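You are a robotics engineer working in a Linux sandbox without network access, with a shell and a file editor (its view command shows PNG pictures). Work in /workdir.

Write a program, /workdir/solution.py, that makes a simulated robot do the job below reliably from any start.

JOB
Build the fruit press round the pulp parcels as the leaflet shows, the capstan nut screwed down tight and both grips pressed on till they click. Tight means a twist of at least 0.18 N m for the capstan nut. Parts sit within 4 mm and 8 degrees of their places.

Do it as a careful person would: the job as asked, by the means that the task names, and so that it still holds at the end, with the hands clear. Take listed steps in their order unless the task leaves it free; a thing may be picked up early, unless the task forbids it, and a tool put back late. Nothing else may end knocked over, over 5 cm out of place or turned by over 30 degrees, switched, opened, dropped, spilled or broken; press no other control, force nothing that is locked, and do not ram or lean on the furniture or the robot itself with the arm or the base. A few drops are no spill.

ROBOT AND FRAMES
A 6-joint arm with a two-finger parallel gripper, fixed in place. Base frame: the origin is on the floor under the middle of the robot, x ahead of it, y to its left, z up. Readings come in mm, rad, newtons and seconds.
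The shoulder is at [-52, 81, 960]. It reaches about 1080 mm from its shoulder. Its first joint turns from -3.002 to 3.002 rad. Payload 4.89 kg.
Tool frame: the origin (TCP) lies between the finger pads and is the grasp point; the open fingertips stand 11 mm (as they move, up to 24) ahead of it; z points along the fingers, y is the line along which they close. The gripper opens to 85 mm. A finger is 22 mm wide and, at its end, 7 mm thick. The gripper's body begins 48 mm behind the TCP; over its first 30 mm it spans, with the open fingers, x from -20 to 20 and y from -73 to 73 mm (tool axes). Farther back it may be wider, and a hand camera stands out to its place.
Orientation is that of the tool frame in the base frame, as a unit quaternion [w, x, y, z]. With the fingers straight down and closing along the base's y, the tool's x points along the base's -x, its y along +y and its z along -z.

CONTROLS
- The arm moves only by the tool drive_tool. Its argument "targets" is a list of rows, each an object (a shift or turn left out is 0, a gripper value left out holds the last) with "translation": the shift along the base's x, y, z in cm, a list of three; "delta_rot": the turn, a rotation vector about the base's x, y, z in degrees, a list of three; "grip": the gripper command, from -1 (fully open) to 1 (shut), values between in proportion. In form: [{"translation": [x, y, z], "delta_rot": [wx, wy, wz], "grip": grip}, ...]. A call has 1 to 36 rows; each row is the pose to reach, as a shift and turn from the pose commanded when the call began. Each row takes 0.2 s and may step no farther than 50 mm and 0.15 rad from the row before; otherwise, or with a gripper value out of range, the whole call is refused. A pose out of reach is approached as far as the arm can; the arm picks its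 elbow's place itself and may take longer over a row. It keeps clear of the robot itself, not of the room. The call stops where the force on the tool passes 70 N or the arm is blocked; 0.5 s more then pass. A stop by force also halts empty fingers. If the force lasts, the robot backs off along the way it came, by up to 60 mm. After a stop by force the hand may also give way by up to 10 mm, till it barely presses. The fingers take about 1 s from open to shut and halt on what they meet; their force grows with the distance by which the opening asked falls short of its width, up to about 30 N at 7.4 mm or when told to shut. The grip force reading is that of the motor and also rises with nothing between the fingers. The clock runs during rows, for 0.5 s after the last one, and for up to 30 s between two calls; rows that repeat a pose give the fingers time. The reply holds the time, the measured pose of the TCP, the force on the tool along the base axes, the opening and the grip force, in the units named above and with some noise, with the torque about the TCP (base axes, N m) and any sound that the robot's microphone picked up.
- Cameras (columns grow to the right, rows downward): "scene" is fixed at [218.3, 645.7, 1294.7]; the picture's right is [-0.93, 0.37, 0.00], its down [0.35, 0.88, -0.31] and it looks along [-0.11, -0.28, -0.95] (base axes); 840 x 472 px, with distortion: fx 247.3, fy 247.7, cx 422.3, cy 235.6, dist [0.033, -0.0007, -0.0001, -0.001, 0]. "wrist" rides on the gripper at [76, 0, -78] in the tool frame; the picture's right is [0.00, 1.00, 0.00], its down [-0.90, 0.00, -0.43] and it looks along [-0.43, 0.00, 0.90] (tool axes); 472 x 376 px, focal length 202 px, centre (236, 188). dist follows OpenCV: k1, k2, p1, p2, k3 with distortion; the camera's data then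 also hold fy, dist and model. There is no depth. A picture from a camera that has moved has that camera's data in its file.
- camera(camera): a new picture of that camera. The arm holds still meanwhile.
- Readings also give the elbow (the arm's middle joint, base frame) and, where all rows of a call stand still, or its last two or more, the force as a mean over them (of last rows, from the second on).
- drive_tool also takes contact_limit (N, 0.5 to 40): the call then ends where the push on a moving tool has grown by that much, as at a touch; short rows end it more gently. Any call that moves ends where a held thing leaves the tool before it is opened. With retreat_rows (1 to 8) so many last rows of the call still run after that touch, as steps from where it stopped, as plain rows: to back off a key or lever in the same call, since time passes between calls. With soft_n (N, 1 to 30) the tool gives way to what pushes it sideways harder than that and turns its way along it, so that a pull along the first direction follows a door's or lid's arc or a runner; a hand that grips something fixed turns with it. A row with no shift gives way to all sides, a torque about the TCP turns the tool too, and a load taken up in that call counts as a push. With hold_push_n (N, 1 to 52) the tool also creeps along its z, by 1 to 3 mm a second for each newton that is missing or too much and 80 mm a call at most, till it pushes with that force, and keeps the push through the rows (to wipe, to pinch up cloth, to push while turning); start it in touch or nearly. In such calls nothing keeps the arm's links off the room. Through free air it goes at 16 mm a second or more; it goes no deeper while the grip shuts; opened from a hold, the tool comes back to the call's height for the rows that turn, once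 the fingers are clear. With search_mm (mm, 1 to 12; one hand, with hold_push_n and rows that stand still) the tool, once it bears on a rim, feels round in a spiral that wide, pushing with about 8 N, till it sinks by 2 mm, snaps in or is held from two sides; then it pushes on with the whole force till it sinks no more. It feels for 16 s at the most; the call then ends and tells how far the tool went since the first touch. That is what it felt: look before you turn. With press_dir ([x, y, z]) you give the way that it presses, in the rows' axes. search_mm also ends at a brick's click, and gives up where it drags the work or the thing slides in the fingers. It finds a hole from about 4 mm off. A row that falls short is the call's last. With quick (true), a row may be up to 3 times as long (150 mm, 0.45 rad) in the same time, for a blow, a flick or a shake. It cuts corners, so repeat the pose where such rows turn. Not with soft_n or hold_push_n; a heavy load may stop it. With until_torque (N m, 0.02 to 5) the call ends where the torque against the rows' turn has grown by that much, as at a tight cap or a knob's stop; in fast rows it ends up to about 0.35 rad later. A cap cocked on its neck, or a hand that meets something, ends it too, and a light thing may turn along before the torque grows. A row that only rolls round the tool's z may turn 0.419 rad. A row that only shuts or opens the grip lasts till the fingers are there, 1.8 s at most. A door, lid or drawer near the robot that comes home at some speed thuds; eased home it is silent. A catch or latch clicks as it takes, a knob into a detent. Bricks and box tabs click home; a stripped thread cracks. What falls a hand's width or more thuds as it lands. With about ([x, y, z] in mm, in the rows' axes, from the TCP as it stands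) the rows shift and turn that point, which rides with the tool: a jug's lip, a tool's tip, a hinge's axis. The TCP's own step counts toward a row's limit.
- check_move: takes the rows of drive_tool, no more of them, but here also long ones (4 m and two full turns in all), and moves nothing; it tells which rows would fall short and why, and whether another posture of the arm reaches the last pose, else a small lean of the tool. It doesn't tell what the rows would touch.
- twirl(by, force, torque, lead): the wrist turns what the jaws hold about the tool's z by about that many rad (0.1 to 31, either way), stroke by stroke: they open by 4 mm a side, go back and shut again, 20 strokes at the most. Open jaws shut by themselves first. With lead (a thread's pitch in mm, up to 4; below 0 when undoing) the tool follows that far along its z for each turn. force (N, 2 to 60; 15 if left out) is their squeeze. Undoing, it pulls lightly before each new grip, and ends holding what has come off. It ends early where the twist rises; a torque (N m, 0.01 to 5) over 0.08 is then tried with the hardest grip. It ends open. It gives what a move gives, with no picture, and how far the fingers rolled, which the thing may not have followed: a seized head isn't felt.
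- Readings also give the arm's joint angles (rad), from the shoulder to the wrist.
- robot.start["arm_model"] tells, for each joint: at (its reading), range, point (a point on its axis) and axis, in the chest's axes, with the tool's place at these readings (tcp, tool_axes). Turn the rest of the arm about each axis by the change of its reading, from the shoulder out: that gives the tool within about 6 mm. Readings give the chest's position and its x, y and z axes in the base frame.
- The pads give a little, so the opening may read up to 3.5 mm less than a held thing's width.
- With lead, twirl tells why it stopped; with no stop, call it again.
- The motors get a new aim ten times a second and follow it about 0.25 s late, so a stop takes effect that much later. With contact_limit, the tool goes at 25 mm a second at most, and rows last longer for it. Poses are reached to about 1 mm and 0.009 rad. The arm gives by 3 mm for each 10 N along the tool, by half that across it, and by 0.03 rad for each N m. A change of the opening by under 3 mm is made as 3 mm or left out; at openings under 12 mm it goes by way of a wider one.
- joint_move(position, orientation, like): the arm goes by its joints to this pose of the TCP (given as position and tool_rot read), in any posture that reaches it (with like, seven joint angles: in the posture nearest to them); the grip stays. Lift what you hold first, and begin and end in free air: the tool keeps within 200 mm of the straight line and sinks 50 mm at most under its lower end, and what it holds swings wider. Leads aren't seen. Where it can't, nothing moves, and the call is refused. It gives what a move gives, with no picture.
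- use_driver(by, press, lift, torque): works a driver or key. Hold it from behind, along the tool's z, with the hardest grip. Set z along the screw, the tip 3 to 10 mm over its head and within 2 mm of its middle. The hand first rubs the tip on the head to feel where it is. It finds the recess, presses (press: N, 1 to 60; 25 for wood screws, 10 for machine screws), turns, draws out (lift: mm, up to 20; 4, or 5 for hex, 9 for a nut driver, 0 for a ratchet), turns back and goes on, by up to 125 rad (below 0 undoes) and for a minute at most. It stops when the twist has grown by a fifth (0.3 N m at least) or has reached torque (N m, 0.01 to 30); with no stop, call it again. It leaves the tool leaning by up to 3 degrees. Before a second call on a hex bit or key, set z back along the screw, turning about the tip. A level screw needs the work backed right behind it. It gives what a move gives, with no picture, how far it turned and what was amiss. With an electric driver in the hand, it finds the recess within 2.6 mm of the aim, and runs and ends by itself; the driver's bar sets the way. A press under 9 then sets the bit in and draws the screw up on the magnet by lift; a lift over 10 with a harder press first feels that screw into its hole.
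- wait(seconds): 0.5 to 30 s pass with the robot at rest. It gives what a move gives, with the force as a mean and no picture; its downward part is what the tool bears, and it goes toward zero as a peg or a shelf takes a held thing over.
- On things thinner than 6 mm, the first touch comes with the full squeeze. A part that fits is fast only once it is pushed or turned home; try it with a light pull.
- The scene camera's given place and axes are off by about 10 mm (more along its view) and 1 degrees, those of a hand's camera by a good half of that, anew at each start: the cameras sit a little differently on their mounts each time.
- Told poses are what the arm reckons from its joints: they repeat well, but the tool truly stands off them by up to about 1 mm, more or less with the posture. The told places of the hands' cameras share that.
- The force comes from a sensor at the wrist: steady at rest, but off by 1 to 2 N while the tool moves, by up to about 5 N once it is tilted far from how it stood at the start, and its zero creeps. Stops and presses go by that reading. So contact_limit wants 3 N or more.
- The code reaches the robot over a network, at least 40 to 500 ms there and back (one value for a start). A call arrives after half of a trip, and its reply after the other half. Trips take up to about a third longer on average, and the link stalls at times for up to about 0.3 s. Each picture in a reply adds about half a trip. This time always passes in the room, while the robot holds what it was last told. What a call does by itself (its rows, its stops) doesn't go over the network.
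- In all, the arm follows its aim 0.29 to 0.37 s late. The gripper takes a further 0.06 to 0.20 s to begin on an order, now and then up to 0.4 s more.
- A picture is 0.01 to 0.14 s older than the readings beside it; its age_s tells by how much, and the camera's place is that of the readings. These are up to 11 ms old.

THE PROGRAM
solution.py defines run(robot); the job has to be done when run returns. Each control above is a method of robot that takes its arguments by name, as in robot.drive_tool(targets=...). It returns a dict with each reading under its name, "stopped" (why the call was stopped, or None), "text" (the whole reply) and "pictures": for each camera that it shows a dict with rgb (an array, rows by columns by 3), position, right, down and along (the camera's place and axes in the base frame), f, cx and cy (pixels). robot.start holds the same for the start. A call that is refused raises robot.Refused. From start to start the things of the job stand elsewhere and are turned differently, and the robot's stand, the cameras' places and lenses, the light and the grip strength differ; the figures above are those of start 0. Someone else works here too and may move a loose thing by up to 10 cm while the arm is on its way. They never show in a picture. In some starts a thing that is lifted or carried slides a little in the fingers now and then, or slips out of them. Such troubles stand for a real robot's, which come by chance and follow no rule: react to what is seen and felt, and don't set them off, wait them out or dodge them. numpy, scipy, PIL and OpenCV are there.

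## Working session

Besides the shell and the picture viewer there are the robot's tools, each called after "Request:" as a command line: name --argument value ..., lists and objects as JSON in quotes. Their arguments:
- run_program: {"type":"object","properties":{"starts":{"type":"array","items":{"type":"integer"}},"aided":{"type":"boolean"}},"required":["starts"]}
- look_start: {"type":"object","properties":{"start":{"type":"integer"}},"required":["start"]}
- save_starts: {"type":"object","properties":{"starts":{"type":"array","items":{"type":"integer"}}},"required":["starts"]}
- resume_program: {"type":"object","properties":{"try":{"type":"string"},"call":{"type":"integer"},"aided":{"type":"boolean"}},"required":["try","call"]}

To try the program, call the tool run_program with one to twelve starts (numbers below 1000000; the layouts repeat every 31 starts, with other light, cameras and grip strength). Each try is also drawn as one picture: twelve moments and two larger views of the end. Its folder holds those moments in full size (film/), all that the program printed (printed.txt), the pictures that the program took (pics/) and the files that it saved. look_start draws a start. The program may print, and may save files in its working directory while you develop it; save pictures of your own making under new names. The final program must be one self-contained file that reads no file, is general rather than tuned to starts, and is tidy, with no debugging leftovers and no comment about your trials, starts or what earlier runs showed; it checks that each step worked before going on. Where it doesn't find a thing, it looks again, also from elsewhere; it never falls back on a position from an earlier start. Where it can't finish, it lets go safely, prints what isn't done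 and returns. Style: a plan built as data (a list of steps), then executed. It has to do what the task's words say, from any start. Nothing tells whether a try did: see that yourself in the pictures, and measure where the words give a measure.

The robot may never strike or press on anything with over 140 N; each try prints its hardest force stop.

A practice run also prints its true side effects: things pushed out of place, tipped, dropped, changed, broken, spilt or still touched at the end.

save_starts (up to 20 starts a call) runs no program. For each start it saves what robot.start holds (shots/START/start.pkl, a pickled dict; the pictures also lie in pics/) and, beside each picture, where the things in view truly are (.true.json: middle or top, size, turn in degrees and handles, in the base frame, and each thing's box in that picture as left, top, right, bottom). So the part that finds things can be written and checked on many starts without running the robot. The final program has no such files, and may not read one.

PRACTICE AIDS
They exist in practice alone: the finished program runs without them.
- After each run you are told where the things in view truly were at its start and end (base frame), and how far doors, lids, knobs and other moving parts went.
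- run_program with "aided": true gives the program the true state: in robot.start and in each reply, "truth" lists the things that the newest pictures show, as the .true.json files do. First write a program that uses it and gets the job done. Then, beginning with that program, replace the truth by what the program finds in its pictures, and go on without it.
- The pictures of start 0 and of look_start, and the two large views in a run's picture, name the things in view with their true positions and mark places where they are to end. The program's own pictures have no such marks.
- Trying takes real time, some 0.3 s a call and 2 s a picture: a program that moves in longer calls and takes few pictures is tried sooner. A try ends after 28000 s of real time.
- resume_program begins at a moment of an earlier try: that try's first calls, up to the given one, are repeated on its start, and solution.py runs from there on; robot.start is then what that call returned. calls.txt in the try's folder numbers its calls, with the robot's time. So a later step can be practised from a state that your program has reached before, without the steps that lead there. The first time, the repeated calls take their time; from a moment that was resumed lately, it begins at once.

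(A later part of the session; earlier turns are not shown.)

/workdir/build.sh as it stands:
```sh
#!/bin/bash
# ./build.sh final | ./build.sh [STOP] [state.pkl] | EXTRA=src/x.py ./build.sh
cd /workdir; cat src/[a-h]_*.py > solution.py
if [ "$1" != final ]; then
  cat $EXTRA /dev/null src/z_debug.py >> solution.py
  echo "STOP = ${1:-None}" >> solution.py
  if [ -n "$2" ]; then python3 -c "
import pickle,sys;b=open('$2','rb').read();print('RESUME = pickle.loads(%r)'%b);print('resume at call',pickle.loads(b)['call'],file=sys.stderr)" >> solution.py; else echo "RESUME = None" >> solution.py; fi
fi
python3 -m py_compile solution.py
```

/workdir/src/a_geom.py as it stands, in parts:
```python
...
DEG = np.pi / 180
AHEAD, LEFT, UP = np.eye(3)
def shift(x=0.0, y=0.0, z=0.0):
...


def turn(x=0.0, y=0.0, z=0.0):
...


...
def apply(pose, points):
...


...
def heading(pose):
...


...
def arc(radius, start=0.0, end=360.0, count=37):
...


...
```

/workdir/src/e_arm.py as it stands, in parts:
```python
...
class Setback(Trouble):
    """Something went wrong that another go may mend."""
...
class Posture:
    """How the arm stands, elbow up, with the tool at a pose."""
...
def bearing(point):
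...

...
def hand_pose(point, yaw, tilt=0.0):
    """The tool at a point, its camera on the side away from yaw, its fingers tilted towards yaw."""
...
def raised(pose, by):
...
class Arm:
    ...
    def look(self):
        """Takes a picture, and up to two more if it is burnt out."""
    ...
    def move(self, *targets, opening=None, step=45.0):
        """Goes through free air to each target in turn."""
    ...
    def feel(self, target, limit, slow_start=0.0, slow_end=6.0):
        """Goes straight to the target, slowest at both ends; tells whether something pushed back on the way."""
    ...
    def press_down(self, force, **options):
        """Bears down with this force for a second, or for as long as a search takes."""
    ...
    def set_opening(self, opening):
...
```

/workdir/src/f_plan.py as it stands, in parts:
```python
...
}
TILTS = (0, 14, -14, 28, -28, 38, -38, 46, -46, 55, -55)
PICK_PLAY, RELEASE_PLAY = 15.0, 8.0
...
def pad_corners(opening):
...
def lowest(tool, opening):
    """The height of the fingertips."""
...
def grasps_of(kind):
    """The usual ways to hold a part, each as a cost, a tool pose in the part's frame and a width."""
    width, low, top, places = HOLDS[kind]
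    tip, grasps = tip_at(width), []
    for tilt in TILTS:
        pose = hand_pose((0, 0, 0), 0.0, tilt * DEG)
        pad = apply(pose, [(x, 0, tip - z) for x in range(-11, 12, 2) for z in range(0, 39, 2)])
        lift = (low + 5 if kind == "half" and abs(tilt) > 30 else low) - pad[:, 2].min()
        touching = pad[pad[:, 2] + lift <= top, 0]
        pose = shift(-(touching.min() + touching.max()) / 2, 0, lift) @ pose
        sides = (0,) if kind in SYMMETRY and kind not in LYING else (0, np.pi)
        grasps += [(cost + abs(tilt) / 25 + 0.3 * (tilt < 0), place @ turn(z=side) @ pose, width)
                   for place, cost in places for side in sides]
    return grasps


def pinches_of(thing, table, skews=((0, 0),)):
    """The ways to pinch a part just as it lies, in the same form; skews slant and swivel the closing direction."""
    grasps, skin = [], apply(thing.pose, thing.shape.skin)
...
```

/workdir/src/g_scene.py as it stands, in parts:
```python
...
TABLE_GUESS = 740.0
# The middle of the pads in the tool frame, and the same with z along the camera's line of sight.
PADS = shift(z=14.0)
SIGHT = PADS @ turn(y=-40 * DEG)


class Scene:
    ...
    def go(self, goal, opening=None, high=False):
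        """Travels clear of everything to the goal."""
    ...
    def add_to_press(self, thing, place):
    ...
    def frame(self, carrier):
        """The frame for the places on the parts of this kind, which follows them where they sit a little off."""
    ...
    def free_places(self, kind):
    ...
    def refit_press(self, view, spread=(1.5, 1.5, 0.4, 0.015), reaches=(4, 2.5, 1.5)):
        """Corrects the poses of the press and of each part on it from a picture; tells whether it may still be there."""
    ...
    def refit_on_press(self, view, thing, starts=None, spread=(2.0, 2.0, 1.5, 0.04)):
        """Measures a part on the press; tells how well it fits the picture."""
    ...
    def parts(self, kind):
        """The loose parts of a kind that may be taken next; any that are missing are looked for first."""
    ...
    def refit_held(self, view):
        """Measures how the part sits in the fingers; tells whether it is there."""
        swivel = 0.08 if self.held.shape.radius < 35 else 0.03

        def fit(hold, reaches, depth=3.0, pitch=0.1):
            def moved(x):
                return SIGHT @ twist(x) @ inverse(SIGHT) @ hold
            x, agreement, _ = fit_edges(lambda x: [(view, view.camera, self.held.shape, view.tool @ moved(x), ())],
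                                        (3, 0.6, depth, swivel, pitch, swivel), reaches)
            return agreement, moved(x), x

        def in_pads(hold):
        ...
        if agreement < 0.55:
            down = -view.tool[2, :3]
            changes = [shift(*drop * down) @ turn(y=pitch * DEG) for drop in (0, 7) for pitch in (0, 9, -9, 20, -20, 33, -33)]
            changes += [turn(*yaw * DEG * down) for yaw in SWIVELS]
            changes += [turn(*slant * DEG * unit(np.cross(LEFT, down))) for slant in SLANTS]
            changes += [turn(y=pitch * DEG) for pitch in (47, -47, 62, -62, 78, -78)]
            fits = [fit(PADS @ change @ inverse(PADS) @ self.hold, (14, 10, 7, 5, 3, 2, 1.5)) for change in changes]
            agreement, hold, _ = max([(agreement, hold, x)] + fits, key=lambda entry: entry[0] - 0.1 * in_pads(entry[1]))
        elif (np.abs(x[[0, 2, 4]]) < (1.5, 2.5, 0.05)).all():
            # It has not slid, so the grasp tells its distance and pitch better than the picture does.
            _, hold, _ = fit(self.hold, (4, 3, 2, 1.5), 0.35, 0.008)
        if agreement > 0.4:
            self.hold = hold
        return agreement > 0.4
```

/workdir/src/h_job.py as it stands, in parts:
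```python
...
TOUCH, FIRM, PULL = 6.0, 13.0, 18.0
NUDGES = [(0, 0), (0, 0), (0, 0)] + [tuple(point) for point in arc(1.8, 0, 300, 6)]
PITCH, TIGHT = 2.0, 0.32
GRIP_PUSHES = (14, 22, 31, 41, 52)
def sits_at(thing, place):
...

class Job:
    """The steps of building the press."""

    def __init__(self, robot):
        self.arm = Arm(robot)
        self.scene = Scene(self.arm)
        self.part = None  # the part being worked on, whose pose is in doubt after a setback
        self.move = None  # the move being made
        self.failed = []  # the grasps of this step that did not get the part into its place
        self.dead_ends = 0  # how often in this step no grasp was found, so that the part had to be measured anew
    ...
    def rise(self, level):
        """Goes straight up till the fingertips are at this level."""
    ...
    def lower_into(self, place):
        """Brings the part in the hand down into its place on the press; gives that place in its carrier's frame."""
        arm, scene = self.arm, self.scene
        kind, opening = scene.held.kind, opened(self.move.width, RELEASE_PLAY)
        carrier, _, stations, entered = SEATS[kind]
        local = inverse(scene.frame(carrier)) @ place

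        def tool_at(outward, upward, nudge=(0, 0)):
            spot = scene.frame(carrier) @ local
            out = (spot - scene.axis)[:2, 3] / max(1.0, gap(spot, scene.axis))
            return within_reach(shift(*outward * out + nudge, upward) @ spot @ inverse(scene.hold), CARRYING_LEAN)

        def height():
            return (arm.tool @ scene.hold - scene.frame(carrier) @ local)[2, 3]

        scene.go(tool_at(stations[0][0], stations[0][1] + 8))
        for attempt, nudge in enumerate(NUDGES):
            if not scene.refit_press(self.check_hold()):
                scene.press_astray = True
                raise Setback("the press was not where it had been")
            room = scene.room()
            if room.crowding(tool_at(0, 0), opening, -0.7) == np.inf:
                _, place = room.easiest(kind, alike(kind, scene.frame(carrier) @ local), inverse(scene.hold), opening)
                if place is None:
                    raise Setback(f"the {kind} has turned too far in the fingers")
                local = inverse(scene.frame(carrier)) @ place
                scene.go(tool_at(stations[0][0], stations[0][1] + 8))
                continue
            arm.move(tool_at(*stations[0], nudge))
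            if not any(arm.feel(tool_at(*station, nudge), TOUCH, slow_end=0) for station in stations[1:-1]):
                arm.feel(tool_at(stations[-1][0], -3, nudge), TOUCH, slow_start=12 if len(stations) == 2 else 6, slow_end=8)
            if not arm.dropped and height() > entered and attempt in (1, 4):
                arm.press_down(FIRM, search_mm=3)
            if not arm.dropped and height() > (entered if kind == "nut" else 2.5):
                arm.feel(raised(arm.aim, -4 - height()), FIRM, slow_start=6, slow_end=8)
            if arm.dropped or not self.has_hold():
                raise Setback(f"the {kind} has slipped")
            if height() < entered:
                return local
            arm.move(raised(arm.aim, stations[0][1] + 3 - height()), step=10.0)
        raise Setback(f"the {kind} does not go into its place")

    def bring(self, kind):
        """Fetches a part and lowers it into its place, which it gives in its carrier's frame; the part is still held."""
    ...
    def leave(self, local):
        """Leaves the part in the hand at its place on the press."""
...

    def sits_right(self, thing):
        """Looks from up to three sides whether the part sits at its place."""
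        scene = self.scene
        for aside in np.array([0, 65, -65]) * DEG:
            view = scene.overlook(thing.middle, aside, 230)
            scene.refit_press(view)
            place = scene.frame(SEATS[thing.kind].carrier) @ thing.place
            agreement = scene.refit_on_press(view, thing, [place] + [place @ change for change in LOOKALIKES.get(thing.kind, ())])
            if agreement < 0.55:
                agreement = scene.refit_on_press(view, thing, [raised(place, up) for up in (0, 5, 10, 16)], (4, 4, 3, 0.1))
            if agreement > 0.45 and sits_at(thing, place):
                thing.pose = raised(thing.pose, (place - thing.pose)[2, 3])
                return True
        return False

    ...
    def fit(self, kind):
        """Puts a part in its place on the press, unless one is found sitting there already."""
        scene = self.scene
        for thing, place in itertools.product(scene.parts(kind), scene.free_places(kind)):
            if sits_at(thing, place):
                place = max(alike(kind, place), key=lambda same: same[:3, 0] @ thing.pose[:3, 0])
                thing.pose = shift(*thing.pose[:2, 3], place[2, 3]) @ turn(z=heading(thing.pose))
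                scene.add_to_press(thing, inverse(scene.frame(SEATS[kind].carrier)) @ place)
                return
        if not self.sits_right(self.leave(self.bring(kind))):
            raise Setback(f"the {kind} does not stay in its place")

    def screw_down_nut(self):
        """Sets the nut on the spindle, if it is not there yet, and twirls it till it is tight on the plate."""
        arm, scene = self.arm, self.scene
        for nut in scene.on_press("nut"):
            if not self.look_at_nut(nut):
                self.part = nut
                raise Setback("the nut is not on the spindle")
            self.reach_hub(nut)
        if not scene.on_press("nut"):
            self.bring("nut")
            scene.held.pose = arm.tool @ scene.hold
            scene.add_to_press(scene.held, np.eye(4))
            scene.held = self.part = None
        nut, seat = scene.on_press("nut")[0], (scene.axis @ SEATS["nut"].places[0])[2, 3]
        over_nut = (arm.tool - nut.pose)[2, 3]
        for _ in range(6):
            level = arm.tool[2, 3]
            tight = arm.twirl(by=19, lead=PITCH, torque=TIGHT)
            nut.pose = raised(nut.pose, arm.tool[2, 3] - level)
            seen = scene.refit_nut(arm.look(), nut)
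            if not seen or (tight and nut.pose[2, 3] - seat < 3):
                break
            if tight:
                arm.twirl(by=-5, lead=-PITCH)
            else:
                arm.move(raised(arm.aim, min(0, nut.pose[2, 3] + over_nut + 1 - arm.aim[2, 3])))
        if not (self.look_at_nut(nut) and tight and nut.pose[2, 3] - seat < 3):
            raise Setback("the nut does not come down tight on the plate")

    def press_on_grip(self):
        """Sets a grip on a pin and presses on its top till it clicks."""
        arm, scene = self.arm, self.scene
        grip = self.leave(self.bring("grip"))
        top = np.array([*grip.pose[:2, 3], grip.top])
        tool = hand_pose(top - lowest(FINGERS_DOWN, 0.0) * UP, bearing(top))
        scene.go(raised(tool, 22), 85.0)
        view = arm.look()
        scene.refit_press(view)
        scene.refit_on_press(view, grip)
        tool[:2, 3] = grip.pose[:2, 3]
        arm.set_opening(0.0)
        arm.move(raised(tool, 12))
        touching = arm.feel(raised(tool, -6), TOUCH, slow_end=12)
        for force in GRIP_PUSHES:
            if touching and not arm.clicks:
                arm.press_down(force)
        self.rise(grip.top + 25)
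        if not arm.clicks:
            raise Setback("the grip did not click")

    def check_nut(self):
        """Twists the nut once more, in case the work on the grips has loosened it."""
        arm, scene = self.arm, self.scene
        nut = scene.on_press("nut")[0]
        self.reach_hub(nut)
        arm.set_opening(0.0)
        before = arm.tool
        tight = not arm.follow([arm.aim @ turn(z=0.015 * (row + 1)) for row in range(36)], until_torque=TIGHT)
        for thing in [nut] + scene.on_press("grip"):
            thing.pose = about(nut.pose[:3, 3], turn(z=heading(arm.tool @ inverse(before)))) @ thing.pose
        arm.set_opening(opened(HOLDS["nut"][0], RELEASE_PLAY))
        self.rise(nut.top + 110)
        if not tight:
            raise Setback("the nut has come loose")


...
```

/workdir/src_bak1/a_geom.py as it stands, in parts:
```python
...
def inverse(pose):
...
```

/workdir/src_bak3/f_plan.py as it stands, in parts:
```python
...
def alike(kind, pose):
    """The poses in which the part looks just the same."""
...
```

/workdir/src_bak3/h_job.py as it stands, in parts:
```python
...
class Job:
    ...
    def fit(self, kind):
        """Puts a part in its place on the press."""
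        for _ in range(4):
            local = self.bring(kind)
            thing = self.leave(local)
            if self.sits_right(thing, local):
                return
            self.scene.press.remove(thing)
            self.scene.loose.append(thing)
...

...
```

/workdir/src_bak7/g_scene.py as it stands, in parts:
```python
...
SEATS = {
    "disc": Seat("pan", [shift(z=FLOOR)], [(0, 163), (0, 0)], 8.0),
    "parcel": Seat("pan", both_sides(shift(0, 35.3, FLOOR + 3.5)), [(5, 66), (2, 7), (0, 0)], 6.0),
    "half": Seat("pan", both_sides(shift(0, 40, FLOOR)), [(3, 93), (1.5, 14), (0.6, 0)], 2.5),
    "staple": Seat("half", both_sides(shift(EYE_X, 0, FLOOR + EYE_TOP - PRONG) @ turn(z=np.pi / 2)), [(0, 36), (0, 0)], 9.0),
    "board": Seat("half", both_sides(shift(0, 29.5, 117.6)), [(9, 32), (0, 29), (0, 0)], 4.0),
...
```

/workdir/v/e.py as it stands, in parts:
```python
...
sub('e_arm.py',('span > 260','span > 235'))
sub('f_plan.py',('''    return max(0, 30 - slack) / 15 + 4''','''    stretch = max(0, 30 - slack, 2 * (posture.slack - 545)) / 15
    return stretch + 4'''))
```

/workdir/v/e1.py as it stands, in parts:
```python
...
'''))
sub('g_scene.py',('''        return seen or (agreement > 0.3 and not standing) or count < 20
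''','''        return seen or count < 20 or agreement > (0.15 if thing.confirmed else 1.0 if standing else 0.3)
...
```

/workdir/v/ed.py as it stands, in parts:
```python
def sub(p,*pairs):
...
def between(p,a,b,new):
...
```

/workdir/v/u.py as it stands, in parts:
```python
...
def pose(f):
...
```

```bash
cd /workdir/v; export OMP_NUM_THREADS=1; python3 - <<'E'
from ed import *
sub('g_scene.py',('''# The middle of the pads in the tool frame, and the same with z along the camera's line of sight.
PADS = shift(z=14.0)
SIGHT = PADS @ turn(y=-40 * DEG)
''',''),
('''        swivel = 0.08 if self.held.shape.radius < 35 else 0.03
''','''        swivel, depth_doubt = (0.08, 4.5) if self.held.shape.radius < 35 else (0.03, 2.5)
'''),
('< (1.5, 2.5, 0.05)).all()','< (1.5, depth_doubt, 0.05)).all()'))
sub('f_plan.py',('''TILTS = (0, 14,''','''# The middle of the pads in the tool frame, and the same with z along the camera's line of sight.
PADS = shift(z=14.0)
SIGHT = PADS @ turn(y=-40 * DEG)
TILTS = (0, 14,'''),
('''                   for place, cost in places for side in sides]
    return grasps
''','''                   for place, cost in places for side in sides]
    if kind == "grip":
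        # The camera tells distance poorly, so the bore is best aimed at its pin when it is seen along its length.
        return [(cost + 6 * (1 - abs((grasp @ SIGHT)[2, 2])), grasp, width) for cost, grasp, width in grasps]
    return grasps
'''))
sub('h_job.py',('''NUDGES = [(0, 0), (0, 0), (0, 0)] + [tuple(point) for point in arc(1.8, 0, 300, 6)]
''','''# Offsets along and across the camera's line of sight for the goes at lowering a part into its place.
NUDGES = [(0, 0), (0, 0), (0, 0), (1.8, 0), (-1.8, 0), (0, 1.8), (0, -1.8), (3.4, 0), (-3.4, 0)]
'''),
('''            arm.move(tool_at(*stations[0], nudge))
''','''            nudge = turn(z=heading(tool_at(0, 0) @ SIGHT @ turn(y=-np.pi / 2)))[:2, :2] @ nudge
            arm.move(tool_at(*stations[0], nudge))
'''),
('''            if not arm.dropped and height() > entered and attempt in (1, 4):
                arm.press_down(FIRM, search_mm=3)
            if not arm.dropped and height() > (entered if kind == "nut" else 2.5):
''','''            if pushable and not arm.dropped and height() > entered and attempt in (1, 4):
                arm.press_down(FIRM, search_mm=3)
            if pushable and not arm.dropped and height() > (entered if kind == "nut" else 2.5):
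'''),
('''        local = inverse(scene.frame(carrier)) @ place

        def tool_at''','''        local = inverse(scene.frame(carrier)) @ place
        pushable = kind != "grip"  # a grip would only tip in the fingers

        def tool_at'''),
('''    def sits_right(self, thing):''','''    def found_seated(self, kind):
        """A part of this kind that has dropped right into its place, if any; from now on it counts as put there."""
        scene = self.scene
        for thing, place in itertools.product(scene.parts(kind), scene.free_places(kind)):
            if sits_at(thing, place):
                place = max(alike(kind, place), key=lambda same: same[:3, 0] @ thing.pose[:3, 0])
                thing.pose = shift(*thing.pose[:2, 3], place[2, 3]) @ turn(z=heading(thing.pose))
                scene.add_to_press(thing, inverse(scene.frame(SEATS[kind].carrier)) @ place)
                self.part = thing
                return thing
        return None

    def sits_right(self, thing):'''))
between('h_job.py','''        """Puts a part in its place on the press, unless''','''    def screw_down_nut''','''        """Puts a part in its place on the press."""
        if not (self.found_seated(kind) or self.sits_right(self.leave(self.bring(kind)))):
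            raise Setback(f"the {kind} does not stay in its place")

''')
between('h_job.py','''        grip = self.leave(self.bring("grip"))''','''    def check_nut''','''        seated = self.found_seated("grip")
        grip = seated or self.leave(self.bring("grip"))
        scene.go(raised(fingertips_on(grip), 22), 85.0)
        view = arm.look()
        scene.refit_press(view)
        if scene.refit_on_press(view, grip) < 0.35 and not seated:
            raise Setback("the grip does not stand on its pin")
        arm.set_opening(0.0)
        arm.move(raised(fingertips_on(grip), 12))
        touching = arm.feel(raised(fingertips_on(grip), -6), TOUCH, slow_end=12)
        for force in GRIP_PUSHES:
            if touching and not arm.clicks and abs(lowest(arm.tool, 0.0) - grip.top) < 7:
                arm.press_down(force)
        self.rise(grip.top + 25)
        if not arm.clicks:
            raise Setback("the grip did not click")
        arm.clicks = 0

''')
sub('h_job.py',('''class Job:
''','''def fingertips_on(thing):
    """The tool pose with the shut fingertips on the middle of a part's top, leant as far as the arm's reach asks."""
    top = np.array([*thing.pose[:2, 3], thing.top])
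    for tilt in np.arange(0, 41, 4) * DEG:
        tool = hand_pose(top, bearing(top), tilt)
        tips = apply(tool, pad_corners(0.0))
        tool = shift(*top - tips[tips[:, 2] < tips[:, 2].min() + 0.3].mean(0)) @ tool
        if Posture(raised(tool, 30)).slack > 6:
            break
    return tool


class Job:
'''))
E
cat ed.py; grep -n "def heading" -A3 ../src/a_geom.py; sed -n '/def fit(self, kind)/,/def screw/p;/def press_on_grip/,/def check_nut/p' ../src/h_job.py; cat t11.py; grep -n "def hand_solids" -A22 ../src/*.py
```

```text
def sub(p,*pairs):
    p='/workdir/src/'+p;s=open(p).read()
    for a,b in pairs:
        assert a in s,(p,a)
        s=s.replace(a,b)
    open(p,'w').write(s)
def between(p,a,b,new):
    p='/workdir/src/'+p;s=open(p).read();i=s.index(a);j=s.index(b,i) if b else len(s);open(p,'w').write(s[:i]+new+s[j:])
43:def heading(pose):
44-    return np.arctan2(pose[1, 0], pose[0, 0])
45-
46-
    def fit(self, kind):
        """Puts a part in its place on the press."""
        if not (self.found_seated(kind) or self.sits_right(self.leave(self.bring(kind)))):
            raise Setback(f"the {kind} does not stay in its place")

    def screw_down_nut(self):
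    def press_on_grip(self):
        """Sets a grip on a pin and presses on its top till it clicks."""
        arm, scene = self.arm, self.scene
        seated = self.found_seated("grip")
        grip = seated or self.leave(self.bring("grip"))
        scene.go(raised(fingertips_on(grip), 22), 85.0)
        view = arm.look()
        scene.refit_press(view)
        if scene.refit_on_press(view, grip) < 0.35 and not seated:
            raise Setback("the grip does not stand on its pin")
        arm.set_opening(0.0)
        arm.move(raised(fingertips_on(grip), 12))
        touching = arm.feel(raised(fingertips_on(grip), -6), TOUCH, slow_end=12)
        for force in GRIP_PUSHES:
            if touching and not arm.clicks and abs(lowest(arm.tool, 0.0) - grip.top) < 7:
                arm.press_down(force)
        self.rise(grip.top + 25)
        if not arm.clicks:
            raise Setback("the grip did not click")
        arm.clicks = 0

    def check_nut(self):
from env import *
# dry run of the planner on true layouts, incl. route check
class FakeArm: pass
def job_of(s):
    tr=json.load(open(f'../shots/{s}/pics/000_scene.true.json'))['things'];TH=[Thing(*true_pose(t)) for t in tr if t['name'] in KIND]
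    for t in TH:
        if t.kind=='grip': t.pose=shift(*apply(t.pose,[0,0,21])[:2],740)@turn(z=heading(t.pose))@LYING['grip']
    pan=TH[0];st=[t for t in TH if t.kind=='staple']
    if not any(t.kind=='holder' for t in TH): H=st[0].pose.copy();H[:3,3]=(st[0].pose+st[1].pose)[:3,3]/2-[0,0,4];TH.append(Thing('holder',H))
    j=Job.__new__(Job);j.failed=[];j.dead_ends=9;sc=j.scene=Scene(None);sc.press=[pan];sc.loose=[t for t in TH if t.kind not in('pan','holder')];sc.obstacles=[t for t in TH if t.kind=='holder']
    sc.footprint=faces_of(np.vstack([apply(t.pose,t.shape.corners)[:,:2] for t in TH if t.kind!='pan']+[apply(pan.pose,ring(85,0))[:,:2]]));sc.area=faces_of(np.array([t.middle[:2] for t in TH]+[SHOULDER[:2]]))
    return j
tl=lambda T:'%+d'%round(np.degrees(np.arccos(-T[2,2]))*(1 if T[2,0]<=1e-6 else -1))
if __name__=='__main__':
  for s in map(int,sys.argv[1:]):
    j=job_of(s);sc=j.scene;o='';t0=time.time()
    for _,act,*a in PLAN[1:-1]:
        kind=a[0] if a else 'nut' if act is Job.screw_down_nut else 'grip'
        if not any(t.kind==kind for t in sc.loose): o+=kind+' ABSENT|';continue
        for k in range(6):
            try: m=j.choose_move(kind)
            except Trouble: o+=f'{kind} FAIL|';m=None;break
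            t=m.thing
            fin=sc.over_press(m.target[:3,3]);A,B=m.source@m.grasp,m.target@m.grasp
            bulk=Bulk(hand_solids(m.width)+[apply(inverse(m.grasp),t.shape.corners)]);up=SEATS[kind].stations[0][1]+8 if fin else 25
            outw=SEATS[kind].stations[0][0]*np.r_[(m.target-sc.axis)[:2,3]/max(1,gap(m.target,sc.axis)),0] if fin else np.zeros(3)
            R=sc.room(t);G=within_reach(shift(*outw)@raised(B,up),CARRYING_LEAN);way=R.route(raised(A,25),G,bulk,True);P=[raised(A,25)]
            for w in way: P+=path(P[-1],w,8)
            b2=Bulk(hand_solids(m.width)+[apply(inverse(m.grasp),q) for q in t.shape.solids]);g=min(R.gaps(p,b2).min() for p in P[2:]);g0=R.gaps(G,b2).min();sl=Posture(G).slack
            warn=(' !!gap%.0f/%.0f'%(g,g0) if g<min(4,g0-1) else '')+(' !!slack%.0f'%sl if sl<2.6 else '')
            t.pose=m.target
            if fin:
                o+=f'{kind[:2]}{tl(A)} c{m.cost:.0f}{warn}|';sc.add_to_press(t,np.eye(4) if kind=='nut' else inverse(sc.frame(SEATS[kind].carrier))@m.target);break
            o+=f'(via {t.kind[:2]}{tl(A)} sl{np.degrees(np.arcsin(abs(A[2,1]))):.0f} w{m.width:.0f} c{m.cost:.0f}{warn})'
        if m is None: break
    print(s,o,round(time.time()-t0),flush=True)
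../src/a_geom.py:223:def hand_solids(opening):
../src/a_geom.py-224-    """The gripper's pads and links at this opening, then its body and camera, in the tool frame."""
../src/a_geom.py-225-    side = opening / 2
../src/a_geom.py-226-    reach = np.sqrt(57.5 ** 2 - (side - 5.7) ** 2)
../src/a_geom.py-227-    swing = np.arctan2(37, 44) - np.arctan2(side - 5.7, reach)
../src/a_geom.py-228-    tip, joint = reach - 33.2, np.array([side + 7.5, reach - 77.5])
../src/a_geom.py-229-    outer = joint + (18, -6.5)
../src/a_geom.py-230-    knuckle = np.array([30.6, -83.5]) + turn(z=swing)[:2, :2] @ (31.5, -3.7)
../src/a_geom.py-231-
../src/a_geom.py-232-    def link(half_width, *pivots):
../src/a_geom.py-233-        return [(x, *(pivot + rim)) for x in (-half_width, half_width)
../src/a_geom.py-234-                for pivot in pivots for rim in arc(6.5, 0, 315, 8)]
../src/a_geom.py-235-
../src/a_geom.py-236-    pad = [(x, side + y, tip + z) for x in (-11, 11) for y, z in ((0, 0), (7, 0), (13, -30), (13, -38), (0, -38))]
../src/a_geom.py-237-    finger = [pad, link(13.5, joint, outer), link(19.5, joint, np.array([13.2, -77.5])),
../src/a_geom.py-238-              link(13.5, outer, knuckle), link(8, knuckle, np.array([30.6, -83.5]))]
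../src/a_geom.py-239-    camera = [(x, y, z) for y in (-15, 15) for x, z in ((68, -93), (93, -81), (105, -106), (80, -118))]
../src/a_geom.py-240-    stalk = [(x, y, z) for y in (-7, 7) for x, z in ((30, -136), (30, -122), (80, -100), (80, -114))]
../src/a_geom.py-241-    body = [np.vstack([box(-16, 16, -22, 22, -50, -48), box(-16, 16, -41, 41, -92, -76)]),
../src/a_geom.py-242-            lathe([(39, -290), (39, -98), (30, -88)], count=13), box(-57, -30, -19, 19, -126, -83), camera, stalk]
../src/a_geom.py-243-    fingers = [np.array(part) * (1, sign, 1) for part in finger for sign in (1, -1)]
../src/a_geom.py-244-    return fingers + [np.array(part, float) for part in body]
```

```bash
cd /workdir/v; export OMP_NUM_THREADS=1; python3 - <<'E'
from ed import *
sub('h_job.py',('''            nudge = turn(z=heading(tool_at(0, 0) @ SIGHT @ turn(y=-np.pi / 2)))[:2, :2] @ nudge
''','''            closing = tool_at(0, 0)[:3, 1]
            nudge = (ahead * np.cross(closing, UP) + aside * closing)[:2]
'''),('for attempt, nudge in enumerate(NUDGES)','for attempt, (ahead, aside) in enumerate(NUDGES)'))
E
cd ..; ./build.sh; cd v; cp a0.txt a0_old.txt; cp a1.txt a1_old.txt; (python3 t11.py $(seq 0 15) > a0.txt 2>&1 &  python3 t11.py $(seq 16 30) > a1.txt 2>&1; wait); for f in a0_old.txt a1_old.txt; do sed 's/ .*|nu/ nu/' $f; done > /tmp/o; for f in a0.txt a1.txt; do sed 's/ .*|nu/ nu/' $f; done > /tmp/n; paste /tmp/o /tmp/n | column -t -s$'\t'; grep -c '!!\|FAIL' a0.txt a1.txt
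```

```text
a0.txt:0
a1.txt:0bash: column: command not found
```

```bash
paste /tmp/o /tmp/n
```

```text
0 nu+0 c0|gr+0 c2|(via gr+46 sl0 w23 c12)gr+0 c2| 28	0 nu+0 c0|gr+28 c4|(via gr+46 sl0 w23 c15)gr+0 c4| 28
2 nu+0 c0|gr+0 c2|gr+0 c2| 15	1 nu+0 c0|gr+28 c3|gr+28 c4| 17
4 nu+0 c0|gr+0 c2|gr+0 c2| 18	2 nu+0 c0|gr+28 c3|gr+28 c3| 16
6 nu+0 c0|gr+0 c2|gr+0 c2| 15	3 nu+0 c0|gr+28 c3|gr+0 c4| 22
8 nu+0 c0|gr+0 c2|(via gr+14 sl0 w23 c10)gr+0 c2| 21	4 nu+0 c0|gr+28 c3|gr+0 c4| 18
10 nu+0 c0|gr-28 c2|gr+0 c2| 16	5 nu+0 c0|gr+38 c2|gr+0 c4| 17
12 nu+0 c0|gr+0 c2|gr+0 c2| 19	6 nu+0 c0|gr+28 c4|gr+0 c4| 17
14 nu+0 c0|gr+0 c2|gr+0 c2| 23	7 nu+0 c0|gr+0 c5|gr+0 c5| 18
16 nu+0 c0|gr+0 c2|gr+0 c4| 17	8 nu+0 c0|gr+28 c4|(via gr+14 sl0 w23 c13)gr+28 c3| 24
18 nu+0 c0|gr+0 c2|gr-14 c2| 14	9 nu+0 c0|gr+28 c3|gr+28 c3| 15
20 nu+0 c0|gr-28 c2|gr+28 c2| 18	10 nu+0 c0|gr+28 c3|gr+0 c4| 16
22 nu+0 c0|gr-28 c2|gr+0 c2| 14	11 nu+0 c0|gr+28 c3|gr+0 c4| 14
24 nu+0 c1|gr+0 c2|gr+0 c2| 17	12 nu+0 c0|gr+28 c4|gr+0 c4| 19
26 nu+0 c0|gr+0 c2|gr+0 c2| 17	13 nu+0 c0|gr+38 c3|gr+0 c4| 15
28 nu+0 c0|gr+28 c2|gr+0 c2| 13	14 nu+0 c0|gr+28 c3|gr+0 c4| 24
30 nu+0 c0|gr+0 c2|gr+28 c2| 16	15 nu+0 c0|gr+38 c2|gr+28 c3| 20
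1 nu+0 c0|gr+0 c2|gr+0 c2| 19	16 nu+0 c0|gr+0 c4|gr+0 c6| 18
3 nu+0 c0|gr+0 c2|gr+0 c2| 22	17 di+46 c4|pa-14 c5|pa-14 c6|ha+38 c3|ha+38 c4|st+14 c2|st+14 c2|bo+38 c9|bo+28 c10|bl+14 c5|bl+14 c6|pl+0 c0|(via nu+14 sl0 w29 c10)nu+0 c0|gr+28 c3|gr+28 c3| 20
5 nu+0 c0|gr+28 c2|gr+0 c2| 16	18 nu+0 c0|gr+28 c3|gr+14 c3| 14
7 nu+0 c0|gr+0 c2|gr+0 c2| 17	19 nu+0 c0|gr+28 c2|gr+0 c4| 18
9 nu+0 c0|gr-28 c2|gr+0 c2| 16	20 nu+0 c0|gr+38 c2|gr+28 c3| 18
11 nu+0 c0|gr+0 c2|gr-28 c2| 14	21 nu+0 c0|gr+28 c3|gr+0 c4| 21
13 nu+0 c0|gr+0 c2|gr+0 c2| 15	22 nu+0 c0|gr+38 c3|gr+28 c3| 14
15 nu+0 c0|gr+0 c2|gr+28 c2| 19	23 nu+0 c0|gr+28 c4|gr+14 c4| 16
17 di+46 c4|pa-14 c5|pa-14 c6|ha+38 c3|ha+38 c4|st+14 c2|st+14 c2|bo+38 c9|bo+28 c10|bl+14 c5|bl+14 c6|pl+0 c0|(via nu+14 sl0 w29 c10)nu+0 c0|gr+0 c2|gr+0 c2| 20	24 nu+0 c1|gr+28 c4|gr+0 c4| 18
19 nu+0 c0|gr+0 c2|gr-28 c2| 18	25 nu+0 c0|gr+28 c2|gr+28 c3| 15
21 nu+0 c0|gr+0 c2|gr+0 c2| 20	26 nu+0 c0|gr+0 c4|gr+0 c4| 17
23 nu+0 c0|gr-28 c3|gr+0 c2| 15	27 nu+0 c0|gr+38 c3|gr+28 c3| 18
25 nu+0 c0|gr+28 c2|gr+0 c2| 15	28 nu+0 c0|gr+28 c2|gr+28 c3| 13
27 nu+0 c0|gr+0 c2|gr+0 c2| 17	29 nu+0 c0|gr+28 c3|gr+28 c3| 18
29 nu+0 c0|gr+0 c2|gr+0 c2| 17	30 nu+0 c0|gr+38 c2|gr+28 c4| 17
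```

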